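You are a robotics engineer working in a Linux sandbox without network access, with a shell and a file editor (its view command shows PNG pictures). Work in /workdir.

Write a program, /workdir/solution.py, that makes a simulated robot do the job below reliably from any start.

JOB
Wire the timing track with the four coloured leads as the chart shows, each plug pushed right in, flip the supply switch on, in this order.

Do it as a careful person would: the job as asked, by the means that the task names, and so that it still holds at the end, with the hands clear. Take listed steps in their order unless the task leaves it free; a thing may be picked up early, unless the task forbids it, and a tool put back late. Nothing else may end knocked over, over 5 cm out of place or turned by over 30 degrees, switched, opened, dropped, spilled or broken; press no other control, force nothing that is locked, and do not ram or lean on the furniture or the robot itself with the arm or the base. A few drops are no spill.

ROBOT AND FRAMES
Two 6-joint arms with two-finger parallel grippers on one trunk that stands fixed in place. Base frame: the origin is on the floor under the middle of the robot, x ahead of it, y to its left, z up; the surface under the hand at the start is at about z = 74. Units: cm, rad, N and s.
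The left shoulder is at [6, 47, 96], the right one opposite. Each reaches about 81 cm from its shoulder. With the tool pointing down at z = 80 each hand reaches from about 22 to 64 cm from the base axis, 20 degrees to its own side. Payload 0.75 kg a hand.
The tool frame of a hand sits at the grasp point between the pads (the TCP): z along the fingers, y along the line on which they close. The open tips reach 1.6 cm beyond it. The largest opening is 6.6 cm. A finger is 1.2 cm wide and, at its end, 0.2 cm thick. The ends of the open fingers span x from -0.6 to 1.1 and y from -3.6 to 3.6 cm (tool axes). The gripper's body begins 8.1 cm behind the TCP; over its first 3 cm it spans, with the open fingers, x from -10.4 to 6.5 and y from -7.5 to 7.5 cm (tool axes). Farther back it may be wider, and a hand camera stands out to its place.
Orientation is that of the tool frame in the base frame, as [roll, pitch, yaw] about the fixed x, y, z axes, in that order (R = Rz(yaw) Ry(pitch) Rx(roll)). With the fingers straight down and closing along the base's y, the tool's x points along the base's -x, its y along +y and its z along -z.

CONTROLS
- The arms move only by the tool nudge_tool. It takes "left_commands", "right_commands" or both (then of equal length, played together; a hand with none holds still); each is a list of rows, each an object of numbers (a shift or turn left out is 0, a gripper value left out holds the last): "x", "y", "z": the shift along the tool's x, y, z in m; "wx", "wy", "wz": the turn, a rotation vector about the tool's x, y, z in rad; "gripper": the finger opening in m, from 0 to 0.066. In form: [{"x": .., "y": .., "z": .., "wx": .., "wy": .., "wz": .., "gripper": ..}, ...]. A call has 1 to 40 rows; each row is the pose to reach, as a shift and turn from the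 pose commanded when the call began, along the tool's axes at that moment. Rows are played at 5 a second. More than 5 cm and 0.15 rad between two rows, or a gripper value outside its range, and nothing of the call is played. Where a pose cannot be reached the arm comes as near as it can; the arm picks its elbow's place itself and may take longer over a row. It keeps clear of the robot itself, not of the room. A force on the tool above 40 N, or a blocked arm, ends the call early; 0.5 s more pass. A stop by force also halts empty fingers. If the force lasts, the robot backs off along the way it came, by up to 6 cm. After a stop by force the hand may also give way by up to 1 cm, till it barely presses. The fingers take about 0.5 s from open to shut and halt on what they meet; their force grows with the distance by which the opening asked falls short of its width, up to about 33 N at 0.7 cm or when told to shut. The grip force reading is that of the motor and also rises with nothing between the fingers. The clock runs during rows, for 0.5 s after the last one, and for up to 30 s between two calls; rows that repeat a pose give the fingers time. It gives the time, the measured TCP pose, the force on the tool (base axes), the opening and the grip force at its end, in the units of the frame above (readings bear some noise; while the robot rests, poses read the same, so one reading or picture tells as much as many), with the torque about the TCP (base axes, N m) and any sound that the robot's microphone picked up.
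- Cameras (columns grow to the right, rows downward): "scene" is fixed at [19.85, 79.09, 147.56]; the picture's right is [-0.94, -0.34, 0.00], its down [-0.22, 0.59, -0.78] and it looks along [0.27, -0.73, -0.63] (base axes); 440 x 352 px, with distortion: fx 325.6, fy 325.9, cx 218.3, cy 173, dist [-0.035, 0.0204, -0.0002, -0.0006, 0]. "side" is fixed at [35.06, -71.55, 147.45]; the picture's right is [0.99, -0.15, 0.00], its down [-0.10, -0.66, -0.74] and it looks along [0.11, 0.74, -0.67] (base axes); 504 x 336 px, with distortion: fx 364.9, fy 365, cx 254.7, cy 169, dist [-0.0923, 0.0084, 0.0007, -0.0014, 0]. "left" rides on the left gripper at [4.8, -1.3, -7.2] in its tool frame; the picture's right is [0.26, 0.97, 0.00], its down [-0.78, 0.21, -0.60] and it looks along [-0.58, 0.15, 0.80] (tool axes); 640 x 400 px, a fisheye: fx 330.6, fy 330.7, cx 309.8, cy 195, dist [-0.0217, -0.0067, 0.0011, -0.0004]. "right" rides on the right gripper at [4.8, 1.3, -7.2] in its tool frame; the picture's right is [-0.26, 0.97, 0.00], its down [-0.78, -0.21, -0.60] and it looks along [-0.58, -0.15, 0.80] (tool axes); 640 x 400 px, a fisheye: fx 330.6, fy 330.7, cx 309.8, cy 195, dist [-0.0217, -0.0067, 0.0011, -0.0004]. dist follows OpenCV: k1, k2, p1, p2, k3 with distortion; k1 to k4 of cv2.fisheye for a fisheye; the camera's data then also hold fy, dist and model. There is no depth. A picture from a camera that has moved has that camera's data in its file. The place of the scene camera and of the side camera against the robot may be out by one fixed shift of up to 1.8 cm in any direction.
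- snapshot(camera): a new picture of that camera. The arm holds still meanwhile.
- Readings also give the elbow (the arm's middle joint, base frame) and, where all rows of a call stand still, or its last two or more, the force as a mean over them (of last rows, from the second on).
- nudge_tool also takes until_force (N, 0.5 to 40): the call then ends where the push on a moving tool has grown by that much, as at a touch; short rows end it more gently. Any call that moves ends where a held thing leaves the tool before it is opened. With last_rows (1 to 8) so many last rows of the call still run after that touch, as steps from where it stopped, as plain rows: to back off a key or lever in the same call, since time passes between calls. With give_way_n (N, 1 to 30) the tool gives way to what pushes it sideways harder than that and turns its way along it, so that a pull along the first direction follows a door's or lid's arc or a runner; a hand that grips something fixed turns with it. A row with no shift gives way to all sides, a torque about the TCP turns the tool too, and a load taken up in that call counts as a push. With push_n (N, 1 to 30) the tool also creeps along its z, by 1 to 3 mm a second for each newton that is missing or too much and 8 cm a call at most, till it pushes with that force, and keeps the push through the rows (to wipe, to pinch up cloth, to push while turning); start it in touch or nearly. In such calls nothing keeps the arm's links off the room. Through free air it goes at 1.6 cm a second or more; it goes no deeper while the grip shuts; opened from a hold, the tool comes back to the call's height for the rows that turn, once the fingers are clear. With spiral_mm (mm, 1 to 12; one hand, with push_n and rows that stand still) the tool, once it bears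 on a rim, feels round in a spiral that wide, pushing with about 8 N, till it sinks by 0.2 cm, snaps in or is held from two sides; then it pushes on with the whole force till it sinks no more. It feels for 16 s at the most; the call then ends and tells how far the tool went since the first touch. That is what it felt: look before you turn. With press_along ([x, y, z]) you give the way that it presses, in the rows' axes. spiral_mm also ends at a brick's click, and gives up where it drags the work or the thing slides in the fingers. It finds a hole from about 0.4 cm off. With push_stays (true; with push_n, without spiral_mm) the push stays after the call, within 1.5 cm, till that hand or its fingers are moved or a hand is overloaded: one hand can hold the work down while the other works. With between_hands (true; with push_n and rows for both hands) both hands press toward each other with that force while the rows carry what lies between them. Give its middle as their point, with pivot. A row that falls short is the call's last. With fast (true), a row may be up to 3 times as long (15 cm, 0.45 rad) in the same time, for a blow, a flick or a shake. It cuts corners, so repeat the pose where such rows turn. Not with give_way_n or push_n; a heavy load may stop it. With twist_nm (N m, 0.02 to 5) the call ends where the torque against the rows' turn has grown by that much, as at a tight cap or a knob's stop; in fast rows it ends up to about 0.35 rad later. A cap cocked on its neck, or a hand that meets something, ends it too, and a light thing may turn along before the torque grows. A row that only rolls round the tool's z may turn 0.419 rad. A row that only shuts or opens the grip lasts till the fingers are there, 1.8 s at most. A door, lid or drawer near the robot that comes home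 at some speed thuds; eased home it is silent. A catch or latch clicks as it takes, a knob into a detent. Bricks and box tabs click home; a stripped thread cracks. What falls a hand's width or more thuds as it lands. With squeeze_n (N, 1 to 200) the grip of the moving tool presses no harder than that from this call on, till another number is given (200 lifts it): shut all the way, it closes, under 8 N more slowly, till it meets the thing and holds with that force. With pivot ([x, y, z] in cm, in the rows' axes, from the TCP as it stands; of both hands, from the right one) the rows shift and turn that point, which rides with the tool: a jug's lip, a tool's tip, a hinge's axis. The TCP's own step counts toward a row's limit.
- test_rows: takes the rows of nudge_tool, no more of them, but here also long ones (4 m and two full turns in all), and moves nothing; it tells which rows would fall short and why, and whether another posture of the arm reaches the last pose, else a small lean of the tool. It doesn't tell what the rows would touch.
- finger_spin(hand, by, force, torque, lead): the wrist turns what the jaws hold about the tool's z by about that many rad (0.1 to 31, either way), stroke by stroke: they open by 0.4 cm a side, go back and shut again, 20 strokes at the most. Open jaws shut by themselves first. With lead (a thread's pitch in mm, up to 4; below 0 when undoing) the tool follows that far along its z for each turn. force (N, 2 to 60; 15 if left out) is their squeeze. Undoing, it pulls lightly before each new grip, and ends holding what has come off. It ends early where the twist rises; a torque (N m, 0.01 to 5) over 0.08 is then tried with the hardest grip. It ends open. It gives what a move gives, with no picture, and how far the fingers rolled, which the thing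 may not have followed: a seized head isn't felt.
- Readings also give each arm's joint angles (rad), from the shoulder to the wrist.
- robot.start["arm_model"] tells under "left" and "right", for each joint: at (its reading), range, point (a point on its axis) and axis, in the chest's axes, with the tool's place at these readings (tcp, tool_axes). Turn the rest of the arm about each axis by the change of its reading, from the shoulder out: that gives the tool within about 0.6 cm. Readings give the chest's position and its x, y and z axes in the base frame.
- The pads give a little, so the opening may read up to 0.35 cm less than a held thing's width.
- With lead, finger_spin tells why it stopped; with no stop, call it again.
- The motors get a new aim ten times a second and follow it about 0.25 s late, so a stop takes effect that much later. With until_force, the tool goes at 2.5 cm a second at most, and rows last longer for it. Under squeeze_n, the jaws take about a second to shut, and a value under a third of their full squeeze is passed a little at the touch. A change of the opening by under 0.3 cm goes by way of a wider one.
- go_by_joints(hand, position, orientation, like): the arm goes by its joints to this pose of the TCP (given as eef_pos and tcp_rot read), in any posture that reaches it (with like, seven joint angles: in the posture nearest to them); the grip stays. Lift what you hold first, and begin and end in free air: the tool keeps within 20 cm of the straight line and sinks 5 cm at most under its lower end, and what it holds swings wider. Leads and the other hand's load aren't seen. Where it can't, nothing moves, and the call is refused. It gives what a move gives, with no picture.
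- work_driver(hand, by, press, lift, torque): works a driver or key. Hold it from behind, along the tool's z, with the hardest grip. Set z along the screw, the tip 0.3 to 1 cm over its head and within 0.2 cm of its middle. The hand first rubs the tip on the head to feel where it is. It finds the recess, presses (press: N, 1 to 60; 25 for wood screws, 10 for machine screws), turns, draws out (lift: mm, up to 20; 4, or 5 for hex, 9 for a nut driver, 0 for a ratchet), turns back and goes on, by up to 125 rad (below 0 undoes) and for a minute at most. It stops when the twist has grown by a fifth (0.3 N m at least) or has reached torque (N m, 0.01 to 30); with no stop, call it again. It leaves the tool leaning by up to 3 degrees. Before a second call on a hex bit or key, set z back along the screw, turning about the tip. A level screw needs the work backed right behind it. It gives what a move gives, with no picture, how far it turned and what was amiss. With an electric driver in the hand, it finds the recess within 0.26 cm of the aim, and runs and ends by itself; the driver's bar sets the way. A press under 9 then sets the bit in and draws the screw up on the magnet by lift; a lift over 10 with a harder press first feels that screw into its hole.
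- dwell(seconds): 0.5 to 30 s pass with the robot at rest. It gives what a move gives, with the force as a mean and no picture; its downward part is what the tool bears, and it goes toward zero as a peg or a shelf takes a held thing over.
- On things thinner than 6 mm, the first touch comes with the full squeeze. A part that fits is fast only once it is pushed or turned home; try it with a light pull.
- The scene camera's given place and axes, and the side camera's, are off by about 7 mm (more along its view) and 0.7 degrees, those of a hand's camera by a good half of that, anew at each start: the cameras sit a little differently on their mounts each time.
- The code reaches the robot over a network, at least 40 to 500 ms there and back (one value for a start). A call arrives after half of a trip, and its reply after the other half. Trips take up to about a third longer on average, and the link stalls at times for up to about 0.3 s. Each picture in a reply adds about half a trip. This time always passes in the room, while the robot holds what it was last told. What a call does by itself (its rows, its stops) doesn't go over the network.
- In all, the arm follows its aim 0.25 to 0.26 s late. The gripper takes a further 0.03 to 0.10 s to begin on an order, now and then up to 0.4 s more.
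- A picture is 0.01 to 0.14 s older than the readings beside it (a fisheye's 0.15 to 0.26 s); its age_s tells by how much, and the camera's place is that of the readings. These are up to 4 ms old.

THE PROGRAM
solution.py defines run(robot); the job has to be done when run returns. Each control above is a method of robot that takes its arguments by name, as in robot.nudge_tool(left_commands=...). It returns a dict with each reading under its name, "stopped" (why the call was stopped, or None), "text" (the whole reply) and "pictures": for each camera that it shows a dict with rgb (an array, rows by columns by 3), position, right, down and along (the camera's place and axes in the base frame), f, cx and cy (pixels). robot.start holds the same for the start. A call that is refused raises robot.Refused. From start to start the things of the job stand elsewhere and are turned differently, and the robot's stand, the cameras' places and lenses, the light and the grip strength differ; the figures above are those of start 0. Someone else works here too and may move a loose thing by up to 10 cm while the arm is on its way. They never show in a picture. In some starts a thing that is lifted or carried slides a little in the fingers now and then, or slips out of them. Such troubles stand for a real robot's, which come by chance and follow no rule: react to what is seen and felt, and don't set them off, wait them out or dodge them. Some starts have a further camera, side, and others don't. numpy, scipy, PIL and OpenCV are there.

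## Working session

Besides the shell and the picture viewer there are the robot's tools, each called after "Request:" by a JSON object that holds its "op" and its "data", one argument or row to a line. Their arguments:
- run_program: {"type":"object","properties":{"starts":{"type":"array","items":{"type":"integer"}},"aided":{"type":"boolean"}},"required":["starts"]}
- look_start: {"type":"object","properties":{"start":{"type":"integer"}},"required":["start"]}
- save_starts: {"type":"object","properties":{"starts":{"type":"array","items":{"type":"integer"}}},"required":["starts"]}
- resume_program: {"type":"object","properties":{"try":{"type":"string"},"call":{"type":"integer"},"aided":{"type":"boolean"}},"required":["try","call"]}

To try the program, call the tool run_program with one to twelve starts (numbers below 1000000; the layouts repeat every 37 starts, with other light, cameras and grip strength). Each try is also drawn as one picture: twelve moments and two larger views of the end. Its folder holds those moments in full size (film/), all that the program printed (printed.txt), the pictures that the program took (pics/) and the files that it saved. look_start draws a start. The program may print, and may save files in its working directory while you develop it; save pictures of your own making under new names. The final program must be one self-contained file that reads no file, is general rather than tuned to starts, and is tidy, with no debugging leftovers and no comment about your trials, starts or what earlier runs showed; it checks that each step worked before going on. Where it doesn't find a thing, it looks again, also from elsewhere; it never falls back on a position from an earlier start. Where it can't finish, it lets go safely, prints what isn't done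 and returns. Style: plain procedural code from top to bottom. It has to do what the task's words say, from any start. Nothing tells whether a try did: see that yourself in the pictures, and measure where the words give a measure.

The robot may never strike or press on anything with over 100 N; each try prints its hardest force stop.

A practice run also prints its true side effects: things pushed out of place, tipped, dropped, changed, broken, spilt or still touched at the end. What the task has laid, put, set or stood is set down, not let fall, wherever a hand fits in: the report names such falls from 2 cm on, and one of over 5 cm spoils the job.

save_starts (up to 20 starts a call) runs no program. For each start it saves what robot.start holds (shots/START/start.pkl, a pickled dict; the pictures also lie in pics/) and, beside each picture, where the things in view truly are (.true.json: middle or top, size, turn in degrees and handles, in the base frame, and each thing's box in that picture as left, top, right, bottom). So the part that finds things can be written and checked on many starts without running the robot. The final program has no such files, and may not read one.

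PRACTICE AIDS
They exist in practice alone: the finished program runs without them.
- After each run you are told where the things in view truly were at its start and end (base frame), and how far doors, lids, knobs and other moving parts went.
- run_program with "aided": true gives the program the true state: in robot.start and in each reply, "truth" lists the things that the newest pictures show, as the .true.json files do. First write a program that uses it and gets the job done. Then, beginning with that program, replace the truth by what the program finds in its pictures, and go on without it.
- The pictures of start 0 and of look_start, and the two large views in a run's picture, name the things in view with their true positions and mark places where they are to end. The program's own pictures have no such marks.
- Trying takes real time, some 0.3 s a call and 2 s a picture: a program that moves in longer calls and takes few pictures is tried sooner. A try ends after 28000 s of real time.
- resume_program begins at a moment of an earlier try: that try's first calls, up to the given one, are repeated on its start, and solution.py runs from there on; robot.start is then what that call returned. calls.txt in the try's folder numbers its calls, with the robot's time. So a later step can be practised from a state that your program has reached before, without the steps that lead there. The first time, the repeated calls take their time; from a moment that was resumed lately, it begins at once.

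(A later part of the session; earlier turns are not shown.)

```bash
cd /workdir && cat src/b_arm.py
```

```text
# ---------------------------------------------------------------- arms

OFFSET_SPREAD = np.radians([1.2, 1.0, 1.2, 3.0, 3.0, 4.0])
PLAY_SPREAD = np.array([0.2, 0.2, 0.2, 0.01, 0.01, 0.01])


def set_up(robot):
    """All that is known about the robot and the table.

    cell.state holds the place and turn of the boxes in the base frame and, for each arm, the offsets
    of its joint readings and the play that is left over at the tool; cell.cov is its covariance.
    """
    cell = SimpleNamespace(robot=robot, hands=[], state=np.zeros(28), fronts=draw_fronts(), seated={},
                           setbacks=Counter(), chance=np.random.default_rng(0))
    cell.cov = np.diag(np.r_[2.0, 2.0, 0.7, 0.02, OFFSET_SPREAD, PLAY_SPREAD, OFFSET_SPREAD, PLAY_SPREAD] ** 2)
    chest = rigid(robot.start["chest position"], np.transpose(robot.start["chest axes"]))
    for name, side, slot in (("left", 1, 4), ("right", -1, 16)):
        model = robot.start["arm_model"][name]
        at, limits, points, axes = (np.array(model[key])[MOVING_JOINTS] for key in ("at", "range", "point", "axis"))
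        cell.hands.append(SimpleNamespace(
            name=name, side=side, offsets=slice(slot, slot + 6), play=slice(slot + 6, slot + 12),
            at=at, limits=limits, points=carry(chest, points),
            axes=axes / norm(axes, axis=1)[:, None] @ chest[:3, :3].T,
            home=chest @ rigid(model["tcp"], np.transpose(model["tool_axes"])), read=None, load=None, adrift=True))
    take_readings(cell, robot.start)
    for hand in cell.hands:
        hand.aim = hand.read
        hand.mount = inv(hand.read) @ given_pose(robot.start["pictures"][hand.name])
    return cell


def take_readings(cell, reply):
    """Notes the readings. What is known of an arm's play fades as the arm moves."""
    for hand in cell.hands:
        turned = Rotation.from_euler("xyz", reply[hand.name + "_tcp_rot"]).as_matrix()
        read = rigid(reply[hand.name + "_eef_pos"], turned)
        if hand.read is not None:
            step = step_between(hand.read, read)
            kept = np.exp(-norm(step[:3]) / 30 - norm(step[3:]))
            cell.state[hand.play] *= kept
            cell.cov[hand.play] *= kept
            cell.cov[:, hand.play] *= kept
            cell.cov[hand.play, hand.play] += (1 - kept ** 2) * np.diag(PLAY_SPREAD ** 2)
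        hand.read = read
        hand.joints = np.array(reply[hand.name + "_joint angles"])[MOVING_JOINTS]
        hand.width = reply[hand.name + "_gripper_width"]
        hand.force = np.array(reply[hand.name + "_contact_force"])


def forward(hand, joints):
    """The tool's pose in the base frame at these joint angles, and the joints' axes and points."""
    rotation, shift, axes, points = np.eye(3), np.zeros(3), [], []
    for axis, point, angle in zip(hand.axes, hand.points, joints - hand.at):
        axes.append(rotation @ axis)
        points.append(rotation @ point + shift)
        rotation = rotation @ turn(axis * angle)
        shift = points[-1] - rotation @ point
    pose = rigid(shift)
    pose[:3, :3] = rotation
    return pose @ hand.home, np.array(axes), np.array(points)


def solve_joints(hand, pose, joints):
    """The joint angles nearest to the given ones for a pose in the base frame, or None."""
    for _ in range(40):
        now, axes, points = forward(hand, joints)
        weight = np.array([1, 1, 1, 20, 20, 20])
        error = step_between(now, pose) * weight
        if norm(error) < 1e-3:
            return joints
        jacobian = np.c_[np.cross(axes, now[:3, 3] - points), axes].T * weight[:, None]
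        step = np.linalg.solve(jacobian.T @ jacobian + 0.05 * np.eye(6), jacobian.T @ error)
        joints = joints + step * min(1.0, 0.35 / abs(step).max())
    return None


def boxes_in_base(state):
    return rigid(state[:3], [0, 0, state[3]])


def true_tool(cell, hand, state=None):
    """Where the tool truly is."""
    state = cell.state if state is None else state
    pose = forward(hand, hand.joints + state[hand.offsets])[0] @ inv(forward(hand, hand.joints)[0]) @ hand.read
    return nudged(inv(boxes_in_base(state)) @ pose, state[hand.play])


def posture(cell, hand, tool):
    """The joint readings, elbow up and wrist bent down, at which the tool truly has this pose, or None."""
    pose = boxes_in_base(cell.state) @ nudged(tool, -cell.state[hand.play])
    reach = pose[:3, 3] - hand.points[1]
    seed = np.array([-hand.side * np.arctan2(reach[1], reach[0]), 0.6, 1.7, 0.0, 0.85, 0.0])
    start, axes, _ = forward(hand, seed)
    seed[5] = wrapped(facing(pose) - facing(start)) * np.sign(axes[5, 2])
    joints = solve_joints(hand, pose, seed)
    return None if joints is None else wrapped(joints - cell.state[hand.offsets])


def ease(cell, hand, tool):
    """How far (rad) the arm is from a joint's stop, a straight elbow or a straight wrist; below 0 it's too near."""
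    joints = posture(cell, hand, tool)
    if joints is None:
        return -1.0
    to_stop = np.minimum(joints - hand.limits[:, 0], hand.limits[:, 1] - joints).min()
    return min(to_stop - 0.05, (joints[2] - 0.5) / 2, joints[4] - 0.15, 1.9 - abs(joints[3]))


def aim_for(cell, hand, tool):
    """The pose to command for a true one."""
    joints = posture(cell, hand, tool)
    return boxes_in_base(cell.state) @ tool if joints is None else forward(hand, joints)[0]


def play(cell, hand, aims, opening=None, **options):
    """Commands these poses in turn."""
    for first in range(0, len(aims), 40):
        rows = []
        for aim in aims[first:first + 40]:
            step = step_between(np.eye(4), inv(hand.aim) @ aim) / [100, 100, 100, 1, 1, 1]
            rows.append(dict(zip(("x", "y", "z", "wx", "wy", "wz"), map(float, step))))
            if opening is not None:
                rows[-1]["gripper"] = min(float(opening) / 100, 0.066)
        reply = cell.robot.nudge_tool(**{hand.name + "_commands": rows}, **options)
        hand.aim = aim
        take_readings(cell, reply)
        trace_move(cell, hand, reply, len(rows), options)  #D
        if reply["stopped"]:
            hand.aim, hand.adrift = hand.read, True
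            raise GiveUp(f"the {hand.name} hand was stopped: {reply['stopped']}")
    return reply


def line(start, end, stride=3.0, swing=None):
    """Poses on the straight way between two, turning about the vertical by swing (else the short way)."""
    if swing is None:
        swing = wrapped(facing(end) - facing(start))
    rest = step_between(start, nudged(end, [0, 0, 0, 0, 0, -swing]))
    count = int(np.ceil(max(norm(rest[:3]) / stride, (abs(swing) + norm(rest[3:])) / 0.14, 1)))
    return [nudged(nudged(start, rest * part), [0, 0, 0, 0, 0, swing * part])
            for part in np.arange(1, count + 1) / count]


def swing_between(cell, hand, start, end):
    """The turn about the vertical between two true poses, the way round that the wrist allows."""
    swing = wrapped(facing(end) - facing(start))
    first, last = posture(cell, hand, start), posture(cell, hand, end)
    if first is None or last is None:
        return swing
    by_joints = forward(hand, (first + last) / 2)[1][:, 2] @ (last - first)
    return by_joints + wrapped(swing - by_joints)


def move(cell, hand, *tools, stride=3.0, opening=None, rest=1, **options):
    """Goes through these true poses on straight lines."""
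    aims, before = [hand.aim], true_tool(cell, hand)
    for tool in tools:
        aim, swing = aim_for(cell, hand, tool), swing_between(cell, hand, before, tool)
        aims += line(aims[-1], aim, stride, swing + wrapped(facing(aim) - facing(aims[-1]) - swing))
        before = tool
    return play(cell, hand, aims[1:] + aims[-1:] * rest, opening, **options)


def within_reach(cell, hand, *tools, margin=0.0):
    """Whether the arm can take these poses and the straight ways between them."""
    if any(ease(cell, hand, tool) < margin for tool in tools):
        return False
    return all(ease(cell, hand, tool) > -0.04 for start, end in zip(tools, tools[1:])
               for tool in line(start, end, swing=swing_between(cell, hand, start, end))[1:-1:2])


def correct(cell, hand, step, stride=0.5, rest=1, **options):
    """Changes the commanded pose by a small shift and turn, given in the boxes' axes."""
    axes = boxes_in_base(cell.state)[:3, :3]
    aims = line(hand.aim, nudged(hand.aim, (np.reshape(step, (-1, 3)) @ axes.T).ravel()), stride)
    return play(cell, hand, aims + aims[-1:] * rest, **options)


def set_opening(cell, hand, opening):
    return play(cell, hand, [hand.aim] * 3, opening)


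def distance_to_obstacles(points):
    points = points[:, None]
    return norm(np.maximum(np.maximum(OBSTACLES[:, 0] - points, points - OBSTACLES[:, 1]), 0), axis=2).min(1, initial=99)


@lru_cache
def hand_points(opening):
    points = [np.stack(np.meshgrid(*(np.linspace(low, high, int((high - low) / 1.5) + 2) for low, high in part.T)), -1)
              for part in HAND_PARTS]
    for part in FINGER_PARTS:
        for side in (1, -1):
            corners = finger_points(part, side, opening)
            points.append(np.linspace(corners, corners[2], 6))
    return np.vstack([part.reshape(-1, 3) for part in points])


def clearance(tool, opening):
    return distance_to_obstacles(carry(tool, hand_points(round(opening, 1)))).min()


def travel(cell, hand, goal, opening):
    """Takes an empty hand to a pose, by a way above and before the boxes if the straight one is tight."""
    start = true_tool(cell, hand)
    wide = max(opening, hand.width)
    least = min(2.0, clearance(start, wide), clearance(goal, wide)) - 0.2
    for height, back in ((0, 9), (8, -8), (12, -14), (20, -18)):
        stops = [nudged(tool, [min(back - tool[0, 3], 0), 0, max(height - tool[2, 3], 0)]) for tool in (start, goal)]
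        if all(clearance(tool, wide) > least for tool in line(*stops, swing=swing_between(cell, hand, *stops))):
            break
    stops = [stop for stop, end in zip(stops, (start, goal)) if norm(stop - end) > 0]
    move(cell, hand, *stops, goal, stride=4.0, opening=opening)
    if hand.adrift or norm(step_between(hand.aim, hand.read) * [1, 1, 1, 20, 20, 20]) > 3:
        realign(cell, hand)


def realign(cell, hand):
    """Commands the aim anew in absolute terms, as the rows count from a pose that a stop leaves unknown."""
    joints = posture(cell, hand, inv(boxes_in_base(cell.state)) @ hand.aim)
    like = np.insert(hand.joints if joints is None else joints, 2, 0.0)
    reply = cell.robot.go_by_joints(hand=hand.name, position=hand.aim[:3, 3].tolist(), like=like.tolist(),
                                    orientation=Rotation.from_matrix(hand.aim[:3, :3]).as_euler("xyz").tolist())
    take_readings(cell, reply)
    trace_move(cell, hand, reply, 0, 'BY JOINTS')  #D
    hand.adrift = bool(reply["stopped"])
    if hand.adrift:
        hand.aim = hand.read
```

```bash
cd /workdir && cat src/c_see.py
```

```text
# ---------------------------------------------------------------- pictures

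def given_pose(picture):
    return rigid(picture["position"], np.transpose([picture["right"], picture["down"], picture["along"]]))


def project(view, points, pose=None):
    """Pixels of points, seen from the view's own pose or another."""
    x, y, z = np.moveaxis(carry(inv(view.pose if pose is None else pose), points), -1, 0)
    lens = view.lens
    k = lens.get("dist", np.zeros(5))
    if lens.get("model") == "fisheye":
        radius = np.hypot(x, y) + 1e-9
        angle = np.arctan2(radius, z)
        square = np.minimum(angle, 1.5) ** 2
        scale = angle * (1 + square * (k[0] + square * (k[1] + square * (k[2] + square * k[3])))) / radius
    else:
        z = np.maximum(z, 1e-3)
        square = np.minimum((x * x + y * y) / z ** 2, 1.5)
        scale = (1 + square * (k[0] + square * (k[1] + square * k[4]))) / z
    return np.stack([lens["f"] * scale * x + lens["cx"], lens.get("fy", lens["f"]) * scale * y + lens["cy"]], -1)


def sample(image, pixels, outside=0):
    """The image's values at pixels, given as rows by columns by 2."""
    pixels = np.clip(pixels, -1e4, 1e4).astype(np.float32)
    return cv2.remap(image.astype(np.float32, copy=False), pixels, None, cv2.INTER_LINEAR, borderValue=outside)


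def shadow(view, solids, pose=None, margin=0):
    """The mask of the pixels that convex solids, given by their corners, cover."""
    mask = np.zeros(view.grey.shape, np.uint8)
    for corners in solids:
        parts = np.linspace(0, 0.5, 4)[:, None, None, None]
        points = corners[None, :, None] * parts + corners[None, None] * (1 - parts)
        pixels = np.clip(project(view, points.reshape(-1, 3), pose), -2000, 2000)
        cv2.fillConvexPoly(mask, cv2.convexHull(np.round(pixels * 8).astype(np.int32)), 1, shift=3)
    return grown(mask, margin)


def grown(mask, margin):
    disc = cv2.getStructuringElement(cv2.MORPH_ELLIPSE, (2 * margin + 1, 2 * margin + 1))
    return cv2.dilate(mask.astype(np.uint8), disc) > 0


def finger_points(points, side, width):
    return (points + [0, width / 2, 0]) * [1, side, 1]


def make_view(picture, pose):
    rgb = picture["rgb"].astype(np.float32)
    lens = {key: value for key, value in picture.items() if key != "rgb"}
    return SimpleNamespace(rgb=rgb, grey=cv2.cvtColor(rgb, cv2.COLOR_RGB2GRAY), lens=lens, pose=pose)


def look(cell, hand):
    """A new picture of the hand's camera, with the pixels that its nearer finger and both fingers hide."""
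    picture = cell.robot.snapshot(camera=hand.name)["pictures"][hand.name]
    view = make_view(picture, true_tool(cell, hand) @ hand.mount)
    mask_fingers(view, hand)
    sort_colours(view)
    trace_view(view, hand)  #D
    return view


def mask_fingers(view, hand):
    near, far = (shadow(view, [finger_points(part, side, hand.width) for part in FINGER_PARTS], hand.mount, 2)
                 for side in (-hand.side, hand.side))
    rows, columns = np.indices(view.grey.shape)
    rim = np.hypot(columns - view.lens["cx"], rows - view.lens["cy"]) > 0.98 * view.lens["f"]
    view.near_finger, view.hidden = near, near | far | rim


def find_edges(image, pixels, normals, reach):
    """Along each normal: how far away the image falls most steeply, and how steeply (per pixel).

    In a colour image, the fall is that from the colour at the inner end to the one at the outer end.
    """
    steps = np.arange(-reach - 1, reach + 1.01, 0.25)
    profiles = sample(image, pixels[:, None] + steps[:, None] * normals[:, None])
    if profiles.ndim == 3:
        contrast = profiles[:, :4].mean(1) - profiles[:, -4:].mean(1)
        profiles = np.einsum("nsc,nc->ns", profiles, contrast / (norm(contrast, axis=1)[:, None] + 1e-6))
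    fall = -4 * ndimage.gaussian_filter1d(profiles, 2.5, axis=1, order=1, mode="nearest")[:, 3:-3]
    best = fall.argmax(1)
    inside = (best > 0) & (best < fall.shape[1] - 1)
    return steps[3:-3][best], fall.max(1) * inside


def fit_edges(pixels_at, guess, spread, found, normals, weights, tolerance):
    """The parameters, near zero within spread, that lay pixels_at(parameters) on the edges found."""
    for _ in range(4):
        pixels = pixels_at(guess)
        misses = ((found - pixels) * normals).sum(1)
        jacobian = np.stack([((pixels_at(guess + 1e-4 * unit) - pixels) * normals).sum(1) / 1e-4
                             for unit in np.eye(len(guess))], 1)
        trust = weights / (tolerance ** 2 * (1 + (misses / tolerance) ** 2 / 2) ** 2)
        information = jacobian.T * trust @ jacobian + np.diag(spread ** -2.0)
        guess = guess + np.linalg.solve(information, jacobian.T @ (trust * misses) - guess / spread ** 2)
    return guess, misses


def calibrate_mount(hand, view):
    """Finds how the camera sits on the hand from the outline of the open fingers. Tells whether that worked."""
    points, ahead = [], []
    for side in (1, -1):
        for (start, end), count in zip(finger_points(FINGER_EDGES, side, hand.width), (16, 5, 16)):
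            points.append(np.linspace(start, end, count + 2)[1:-1])
            ahead.append(points[-1] + 1e-3 * side * (end - start))
    points, ahead = np.vstack(points), np.vstack(ahead)

    def pixels_at(step, where=points):
        return project(view, where, nudged(hand.mount, step))

    def normals_at(step):
        along = pixels_at(step, ahead) - pixels_at(step)
        return along[:, ::-1] * [1, -1] / norm(along, axis=1)[:, None]

    soft = cv2.GaussianBlur(np.minimum(view.grey, 140), (0, 0), 2)
    shifts = np.mgrid[-1:1.01:0.125, -1:1.01:0.125, -1.2:1.21:0.2].reshape(3, -1).T
    pixels, normals = project(view, points - shifts[:, None], hand.mount), normals_at(np.zeros(6))
    contrast = sample(soft, pixels + 4 * normals) - sample(soft, pixels - 4 * normals)
    step = np.r_[shifts[contrast.mean(1).argmax()], 0, 0, 0]
    spread = np.array([0.4, 0.4, 0.4, 0.004, 0.004, 0.004])
    for reach in (7, 3, 2):
        pixels, normals = pixels_at(step), normals_at(step)
        away, steepness = find_edges(-view.grey, pixels, normals, reach)
        step, misses = fit_edges(pixels_at, step, spread, pixels + away[:, None] * normals, normals,
                                 steepness > 6, reach / 4)
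    if np.mean((steepness > 6) & (abs(misses) < 0.8)) < 0.75:
        return False
    hand.mount = nudged(hand.mount, step)
    return True


# ---------------------------------------------------------------- finding the boxes

def lay_out(text):
    """The letters of a text as lists of strokes, about the middle of its base line, one unit high."""
    letters, x = [], 0
    for index, letter in enumerate(text):
        width, strokes = GLYPHS[letter]
        if strokes:
            letters.append([np.array([point.split(",") for point in stroke.split()], float) + [x, 0]
                            for stroke in strokes.split("|")])
        x += width + KERNING.get(text[index:index + 2], 0)
    return [[(stroke - [x / 2, 0]) / 40 for stroke in strokes] for strokes in letters]


def draw_fronts():
    """For each box a drawing of its front, and the marks on it (letters and sockets) to look for."""
    fronts, fine, border = [], 4 * PRINT_SCALE, 3.0
    for box, (x, middle, width, height) in BOXES.items():
        corner = np.array([middle + width / 2 + border, height + border])
        size = np.round(np.array([width + 2 * border, height + 2 * border]) * PRINT_SCALE).astype(int)
        ink = np.zeros(4 * size[::-1], np.uint8)
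        marks = []
        for _, text, y, z, tall in (label for label in LABELS if label[0] == box):
            for strokes in lay_out(text):
                strokes = [stroke * [-tall, tall] + [y, z] for stroke in strokes]
                lines = [np.round(((corner - stroke) * fine + 1.5) * 8).astype(np.int32) for stroke in strokes]
                cv2.polylines(ink, lines, False, 255, round(0.18 * tall * fine), shift=3)
                ends = np.vstack(strokes)
                marks.append((np.r_[x, (ends.min(0) + ends.max(0)) / 2], None))
        drawing = ink.astype(np.float32) / 255
        z, y = corner[::-1, None, None] - (np.indices(drawing.shape) - 1.5) / fine
        for name, (owner, place, radius) in SOCKETS.items():
            if owner == box:
                distance = np.hypot(y - place, z - SOCKET_Z)
                ring, hole = (0.1, -0.5) if box in ("timer", "supply") else (0.45, -0.1)
                drawing[distance < radius + 0.11] = ring
                drawing[distance < radius] = hole
                marks.append((socket_place(name), name))
        plain = (abs(y - middle) < width / 2 - 0.25) & (z > 0.3) & (z < height - 0.2)
        fronts.append(SimpleNamespace(
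            corner=np.r_[x, corner], marks=marks, plain=plain[::4, ::4],
            drawing=cv2.resize(drawing, None, fx=0.25, fy=0.25, interpolation=cv2.INTER_AREA)))
    return fronts


def match_mark(view, hidden, front, place, socket, doubt):
    """Looks for a mark as far around its place as the doubt about the camera's pose asks.

    Gives its shift on the front, the noise of that, and how the shift depends on the camera's pose.
    """
    ray = place - view.pose[:3, 3]
    grain = norm(ray) / view.lens["f"] * np.hypot(1, ray[1:] / ray[0])
    if ray[0] < 0.45 * norm(ray) or grain.max() > (0.12 if socket else 0.17):
        return None
    jacobian = np.c_[-ray[1:] / ray[0], np.eye(2)] @ np.c_[-np.eye(3), cross_matrix(ray)]
    search = np.clip(3.5 * np.sqrt(np.diag(jacobian @ doubt @ jacobian.T).max()), 0.25, 7.0)
    if socket and search > 1.5:
        return None
    half = [0.56, 0.56] if socket else [np.clip(1.5 * search, 0.64, 2.0), 0.8]
    (wide, tall), reach = np.round(np.array(half) * PRINT_SCALE).astype(int), int(search * PRINT_SCALE)
    column, row = np.round((front.corner - place)[1:] * PRINT_SCALE).astype(int)
    skip = 2 if search > 1.5 else 1
    reach -= reach % skip
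    rows, columns = np.mgrid[row - tall - reach:row + tall + reach + 1:skip,
                             column - wide - reach:column + wide + reach + 1:skip]
    if not -100 < project(view, place)[0] < view.grey.shape[1] + 100:
        return None
    pixels = project(view, front.corner - np.dstack([0 * rows, columns, rows]) / PRINT_SCALE)
    seen = (sample(hidden, pixels, 1) < 0.01).astype(np.float32)
    if not seen.any():
        return None
    blur = np.maximum(0.9 * grain * PRINT_SCALE, skip - 0.4)
    window = np.s_[row - tall:row + tall + 1:skip, column - wide:column + wide + 1:skip]
    pattern = cv2.GaussianBlur(front.drawing, (0, 0), sigmaX=blur[0], sigmaY=blur[1])[window]
    scores = masked_correlation(sample(view.grey, pixels), seen, pattern, front.plain[window].astype(np.float32))
    v, u = np.unravel_index(scores.argmax(), scores.shape)
    near = scores[max(v - 1, 0):v + 2, max(u - 1, 0):u + 2]
    if scores[v, u] < 0.7 or near.shape != (3, 3) or near.min() == 0:
        return None
    mixed = (near[0, 2] + near[2, 0] - near[0, 0] - near[2, 2]) / 4
    bend = np.array([[2 * near[1, 1] - near[1, 0] - near[1, 2], mixed],
                     [mixed, 2 * near[1, 1] - near[0, 1] - near[2, 1]]])
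    if np.linalg.eigvalsh(bend)[0] < 0.002:
        return None
    peak = np.array([u, v]) + np.linalg.solve(bend, [near[1, 2] - near[1, 0], near[2, 1] - near[0, 1]]) / 2
    noise = np.diag((0.006 if socket else 0.015) ** 2 + (0.15 * grain) ** 2 + (0.02 * search) ** 2)
    noise += 0.15 * (1 - scores[v, u]) * inv(bend) * (skip / PRINT_SCALE) ** 2
    return SimpleNamespace(shift=(reach - peak * skip) / PRINT_SCALE, noise=noise, jacobian=jacobian,
                           score=scores[v, u], socket=socket, place=place)


def masked_correlation(image, seen, pattern, valid):
    """Normalised correlation over the pixels that count in both; 0 where too little of the pattern is seen."""
    def total(a, b):
        return cv2.matchTemplate(a * seen, b * valid, cv2.TM_CCORR).astype(float)

    image = image - image[seen > 0].mean()
    count = np.maximum(total(seen, valid), 1)
    image_sum, pattern_sum = total(image, valid), total(seen, pattern)
    image_power = total(image ** 2, valid) - image_sum ** 2 / count
    pattern_power = total(seen, pattern ** 2) - pattern_sum ** 2 / count
    product = total(image, pattern) - image_sum * pattern_sum / count
    enough = (pattern_power > 0.45 * valid.sum() * pattern[valid > 0].var()) & (image_power > 4 * count)
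    return np.where(enough, product / np.sqrt(np.maximum(image_power * pattern_power, 1e-6)), 0)


def consensus(matches, step, doubt):
    """The change of the camera's pose that most matches agree on, its covariance, and these matches."""
    best = (np.zeros(6), doubt, [])
    matches = sorted(matches, key=lambda match: -match.score)
    for seed in matches[:8]:
        mean, cov, agreed = np.zeros(6), doubt, []
        for match in [seed] + [other for other in matches if other is not seed]:
            surprise = match.shift + match.jacobian @ (step - mean)
            weight = inv(match.jacobian @ cov @ match.jacobian.T + match.noise)
            if surprise @ weight @ surprise < 16:
                gain = cov @ match.jacobian.T @ weight
                mean, cov = mean + gain @ surprise, cov - gain @ match.jacobian @ cov
                agreed.append(match)
        if sum(match.score ** 4 for match in agreed) > sum(match.score ** 4 for match in best[2]):
            best = (mean, cov, agreed)
    return best


def locate(cell, hand, view, covered=False):
    """Corrects the view's pose and the arm's calibration by the print in the picture. Gives the marks used."""
    expected = true_tool(cell, hand) @ hand.mount
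    jacobian = np.stack([step_between(expected, true_tool(cell, hand, cell.state + 1e-4 * unit) @ hand.mount) / 1e-4
                         for unit in np.eye(len(cell.state))], 1)
    doubt = left = jacobian @ cell.cov @ jacobian.T
    hidden, step = (view.hidden | covered).astype(np.float32), np.zeros(6)
    for attempt in range(4):
        view.pose = nudged(expected, step)
        matches = [match_mark(view, hidden, front, place, socket, left)
                   for front in cell.fronts for place, socket in front.marks]
        before = step
        step, left, agreed = consensus([match for match in matches if match], step, doubt)
        if not agreed or (attempt and norm((step - before) * [1, 1, 1, 15, 15, 15]) < 0.1):
            break
    if len(agreed) < (2 if np.trace(doubt[:3, :3]) < 0.3 else 5):
        view.pose = expected
        return []
    gain = cell.cov @ jacobian.T @ inv(doubt)
    cell.state += gain @ step
    cell.cov -= gain @ (doubt - left) @ gain.T
    cell.cov = (cell.cov + cell.cov.T) / 2
    view.pose = nudged(expected, step)
    cell.state[hand.play] += step_between(true_tool(cell, hand), view.pose @ inv(hand.mount))
    cell.cov[hand.play, hand.play] += np.diag((0.15 * PLAY_SPREAD) ** 2)
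    return agreed


def find_timer(cell, pictures):
    """Sets the boxes' frame roughly, from the teal timer in these pictures. Tells whether it's seen."""
    _, middle, width, height = BOXES["timer"]
    x, y = np.mgrid[25:95:0.5, -60:60:0.5]
    votes = np.zeros(x.shape, np.float32)
    for picture in pictures:
        view = make_view(picture, given_pose(picture))
        red, green, blue = np.moveaxis(cv2.GaussianBlur(view.rgb, (0, 0), 1), -1, 0)
        teal = (np.minimum(green, blue) - red > 0.25 * green + 4) & (blue > 0.92 * green) & (blue < 1.35 * green)
        for z in TABLE_HEIGHT + height * np.array([0.1, 0.5, 0.9]):
            votes += sample(teal, project(view, np.dstack([x, y, 0 * x + z]))) / 3
    fit = cv2.blur(votes, (int(2 * width), 17)) - cv2.blur(votes, (int(2 * width) + 20, 37))
    best = np.unravel_index(fit.argmax(), fit.shape)
    cell.state[:3] = x[best] - BOX_DEPTH / 2, y[best] - middle, TABLE_HEIGHT
    return fit[best] > 0.25
```

```bash
cd /workdir && cat src/a_model.py
```

```text
"""Wire the timing track as its chart shows, then switch the supply on.

Places are in cm, in the frame of the track's row of boxes: the origin lies on the table under
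the supply's socket, x runs into the boxes, y along them to the left and z up. The hand cameras
find this frame from the print on the boxes, which also calibrates the arms as they work.
A plug's frame sits in the middle of its body's front face, with x along the pin.
"""
from collections import Counter
from functools import lru_cache
from itertools import product
from types import SimpleNamespace

import cv2
import numpy as np
from numpy.linalg import inv, norm
from scipy import ndimage
from scipy.spatial.transform import Rotation

# ---------------------------------------------------------------- the things of the job

# The chart: for each lead its socket on the timer, and the one on a gate or the supply.
CHART = {"green": ("1", "START"), "black": ("DC IN", "DC OUT"), "red": ("2", "FINISH"), "yellow": ("3", "SPLIT")}
# Boxes: x of the front, y of the middle, width, height.
BOXES = {
    "START": (1.5, 51.0, 5.5, 7.5),
    "SPLIT": (1.5, 39.5, 5.5, 7.5),
    "timer": (0.0, 21.0, 19.9, 7.9),
    "supply": (0.0, 0.0, 8.8, 7.0),
    "FINISH": (1.5, -14.5, 5.5, 7.5),
}
# Sockets: box, y, radius of the hole.
SOCKETS = {
    "START": ("START", 51.0, 0.2),
    "SPLIT": ("SPLIT", 39.5, 0.2),
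    "1": ("timer", 28.2, 0.2),
    "2": ("timer", 23.4, 0.2),
    "3": ("timer", 18.6, 0.2),
    "DC IN": ("timer", 13.8, 0.3),
    "DC OUT": ("supply", 0.0, 0.3),
    "FINISH": ("FINISH", -14.5, 0.2),
}
SOCKET_Z = 4.0
BOX_DEPTH = 12.0
TABLE_HEIGHT = 74.0  # in the base frame
TABLE_X, TABLE_Y = (-31.0, 2.5), (-32.0, 57.5)  # the free table before the boxes
# What stands on the table, by its lowest and highest corner: the boxes, the arches, the switch, the track, a tray.
OBSTACLES = np.array(
    [[[x, y - width / 2, 0], [BOX_DEPTH, y + width / 2, height]] for x, y, width, height in BOXES.values()]
    + [[[7, BOXES[gate][1] - 0.8, 0], [25, BOXES[gate][1] + 0.8, height]]
       for gate, height in (("START", 17.1), ("SPLIT", 16.1), ("FINISH", 11.6))]
    + [[[2.5, -1.2, 0], [5.7, 1.2, 8.4]], [[9, -19, 0], [23, 56, 9]], [[-6, -41, 0], [14, -20.5, 5]]])
# Print on the fronts: box, text, y of its middle, z of its base line, height of a capital.
LABELS = [
    ("START", "START", 51.0, 6.05, 0.998),
    ("SPLIT", "SPLIT", 39.5, 5.99, 1.136),
    ("timer", "Skelvane", 25.76, 6.27, 1.113),
    ("timer", "LAP", 19.79, 6.27, 1.098),
    ("timer", "TIMER", 15.28, 6.27, 1.098),
    ("timer", "1", 28.2, 1.25, 1.166),
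    ("timer", "2", 23.4, 1.25, 1.145),
    ("timer", "3", 18.6, 1.25, 1.145),
    ("timer", "DC IN", 13.8, 1.41, 0.846),
    ("supply", "12 V SUPPLY", 0.0, 5.65, 0.831),
    ("supply", "DC OUT", 0.0, 1.52, 0.594),
    ("FINISH", "FINISH", -14.5, 6.06, 0.984),
]
# The print's letters, 40 units high: width, and the strokes' middle lines.
GLYPHS = {
    " ": (16, ""),
    "1": (32, "8,32 18,37 17,3|8,3 26,3"),
    "2": (32, "6,32 12,37 21,37 26,32 24,24 8,9 5,3 26,3"),
    "3": (32, "6,32 11,37 21,37 26,30 21,23 15,21 22,19 26,12 23,5 13,3 6,8"),
    "A": (42, "6,3 21,39 36,3|12,14 30,13"),
    "C": (42, "35,31 31,36 21,37 10,34 6,20 10,7 21,2 31,5 35,10"),
    "D": (42, "8,3 8,37 24,36 33,31 36,18 32,7 20,3 8,3"),
    "E": (39, "32,37 8,36 8,3 33,3|8,20 30,20"),
    "F": (36, "8,3 8,36 30,37|8,18 29,18"),
    "H": (42, "8,3 8,37|34,2 34,37|7,21 35,21"),
    "I": (16, "8,3 8,37"),
    "L": (36, "8,37 8,3 30,3"),
    "M": (48, "7,3 9,38 24,4 39,38 41,3"),
    "N": (42, "7,3 8,38 33,2 34,37"),
    "O": (45, "22,38 10,33 6,19 10,7 22,2 34,6 40,19 35,33 22,38"),
    "P": (39, "8,3 8,37 26,36 33,32 32,22 26,17 8,17"),
    "R": (42, "8,3 8,36 26,37 34,33 35,26 29,19 8,18|24,18 35,2"),
    "S": (39, "31,33 26,37 16,37 10,35 7,29 10,24 31,17 33,11 30,5 22,2 13,3 6,8"),
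    "T": (36, "4,37 31,37|18,37 18,3"),
    "U": (42, "8,37 8,11 12,5 21,2 29,5 34,10 34,37"),
    "V": (39, "6,37 20,1 34,37"),
    "Y": (39, "6,38 19,17 32,38|20,19 19,3"),
    "a": (32, "8,25 16,29 24,25 26,4 29,3|24,17 7,14 6,5 13,2 24,8"),
    "e": (32, "6,16 27,17 23,26 16,28 9,25 5,16 9,5 17,2 24,5"),
    "k": (32, "8,38 7,3|24,27 9,12|17,17 26,3"),
    "l": (16, "8,38 8,3"),
    "n": (36, "8,28 8,3|9,23 19,28 26,27 28,21 28,3"),
    "v": (32, "5,27 16,1 27,28"),
}
KERNING = {"TA": -5, "LY": -6}
PRINT_SCALE = 25  # pixels a cm in the drawings of the fronts

PLUG_RADIUS, BODY_LENGTH, SLEEVE_LENGTH = 0.593, 3.0, 0.9
LEAD_LENGTH = 46.0
# Pins: length, radius.
PINS = {"green": (1.4, 0.175), "yellow": (1.4, 0.175), "red": (1.4, 0.175), "black": (0.95, 0.275)}

# ---------------------------------------------------------------- the robot's hands

MOVING_JOINTS = [0, 1, 3, 4, 5, 6]
# Points of a finger in tool axes, with y counted outward from half the opening.
FINGER_TIP = np.array([0.49, 0.0, 1.55])
FINGER_EDGES = np.array([
    [[-1.78, 0.47, -3.2], [-0.05, 0.0, 1.55]],
    [[-0.05, 0.0, 1.55], [1.03, 0.0, 1.55]],
    [[0.9, 0.24, 1.59], [1.59, 1.65, -1.78]],
])
FINGER_PARTS = [
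    np.array([[-0.05, 0.0, 1.55], [1.03, 0.0, 1.55], [-0.05, 0.15, 1.55], [1.0, 0.15, 1.55], [-2.45, 0.65, -5.05],
              [-2.45, 2.54, -5.05], [1.9, 0.57, -3.69], [1.85, 1.9, -3.0], [1.9, 2.54, -3.69]]),
    np.array([[x, y, z] for x, z in ((1.9, -3.69), (2.72, -4.6), (2.89, -5.02), (2.61, -5.58), (1.23, -8.0),
                                     (-2.45, -8.0), (-2.45, -5.05)) for y in (0.108 * (1.55 - z), 2.54)]),
]
# The rest of a hand, by lowest and highest corner: the fingers' rail, the wrist, and a camera on either side.
HAND_PARTS = np.array([[[-2.5, -7.5, -9.7], [1.5, 7.5, -7.3]], [[-3.5, -3.5, -20], [3.5, 3.5, -9.7]],
                       [[-11.5, -2.4, -13.5], [-3.5, 2.4, -10]], [[2.5, -3.0, -10.5], [6.5, 3.0, -7]]])


class GiveUp(Exception):
    """A step can't be done."""


# ---------------------------------------------------------------- poses

def turn(vector):
    return cv2.Rodrigues(np.asarray(vector, float))[0]


def rigid(position=(0, 0, 0), rotation=(0, 0, 0)):
    """A 4 x 4 pose from a position and a rotation vector or matrix."""
    pose = np.eye(4)
    pose[:3, :3] = turn(rotation) if np.ndim(rotation) == 1 else Rotation.from_matrix(rotation).as_matrix()
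    pose[:3, 3] = position
    return pose


def carry(pose, points):
    return np.asarray(points, float) @ pose[:3, :3].T + pose[:3, 3]


def nudged(pose, step):
    """The pose shifted by step[:3] and turned about its own origin by step[3:], in the outer axes."""
    out = pose.copy()
    out[:3, 3] += step[:3]
    if len(step) > 3:
        out[:3, :3] = turn(step[3:]) @ pose[:3, :3]
    return out


def step_between(start, end):
    return np.r_[end[:3, 3] - start[:3, 3], Rotation.from_matrix(end[:3, :3] @ start[:3, :3].T).as_rotvec()]


def cross_matrix(v):
    return np.cross(np.eye(3), v)


def wrapped(angle):
    return (angle + np.pi) % (2 * np.pi) - np.pi


def tool_pose(tip, yaw=0.0, tilt=0.0, roll=0.0):
    """The tool with the fingertips at tip, facing along yaw, the fingers tilted ahead and rolled about that way."""
    axes = turn([0, 0, yaw]) @ turn([roll, 0, 0]) @ turn([0, np.pi - tilt, 0])
    return rigid(tip - axes @ FINGER_TIP, axes)


def facing(tool):
    return np.arctan2(-tool[1, 0], -tool[0, 0])


def heading(plug):
    return np.arctan2(plug[1, 0], plug[0, 0])


def socket_place(name):
    box, y, _ = SOCKETS[name]
    return np.array([BOXES[box][0], y, SOCKET_Z])
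```

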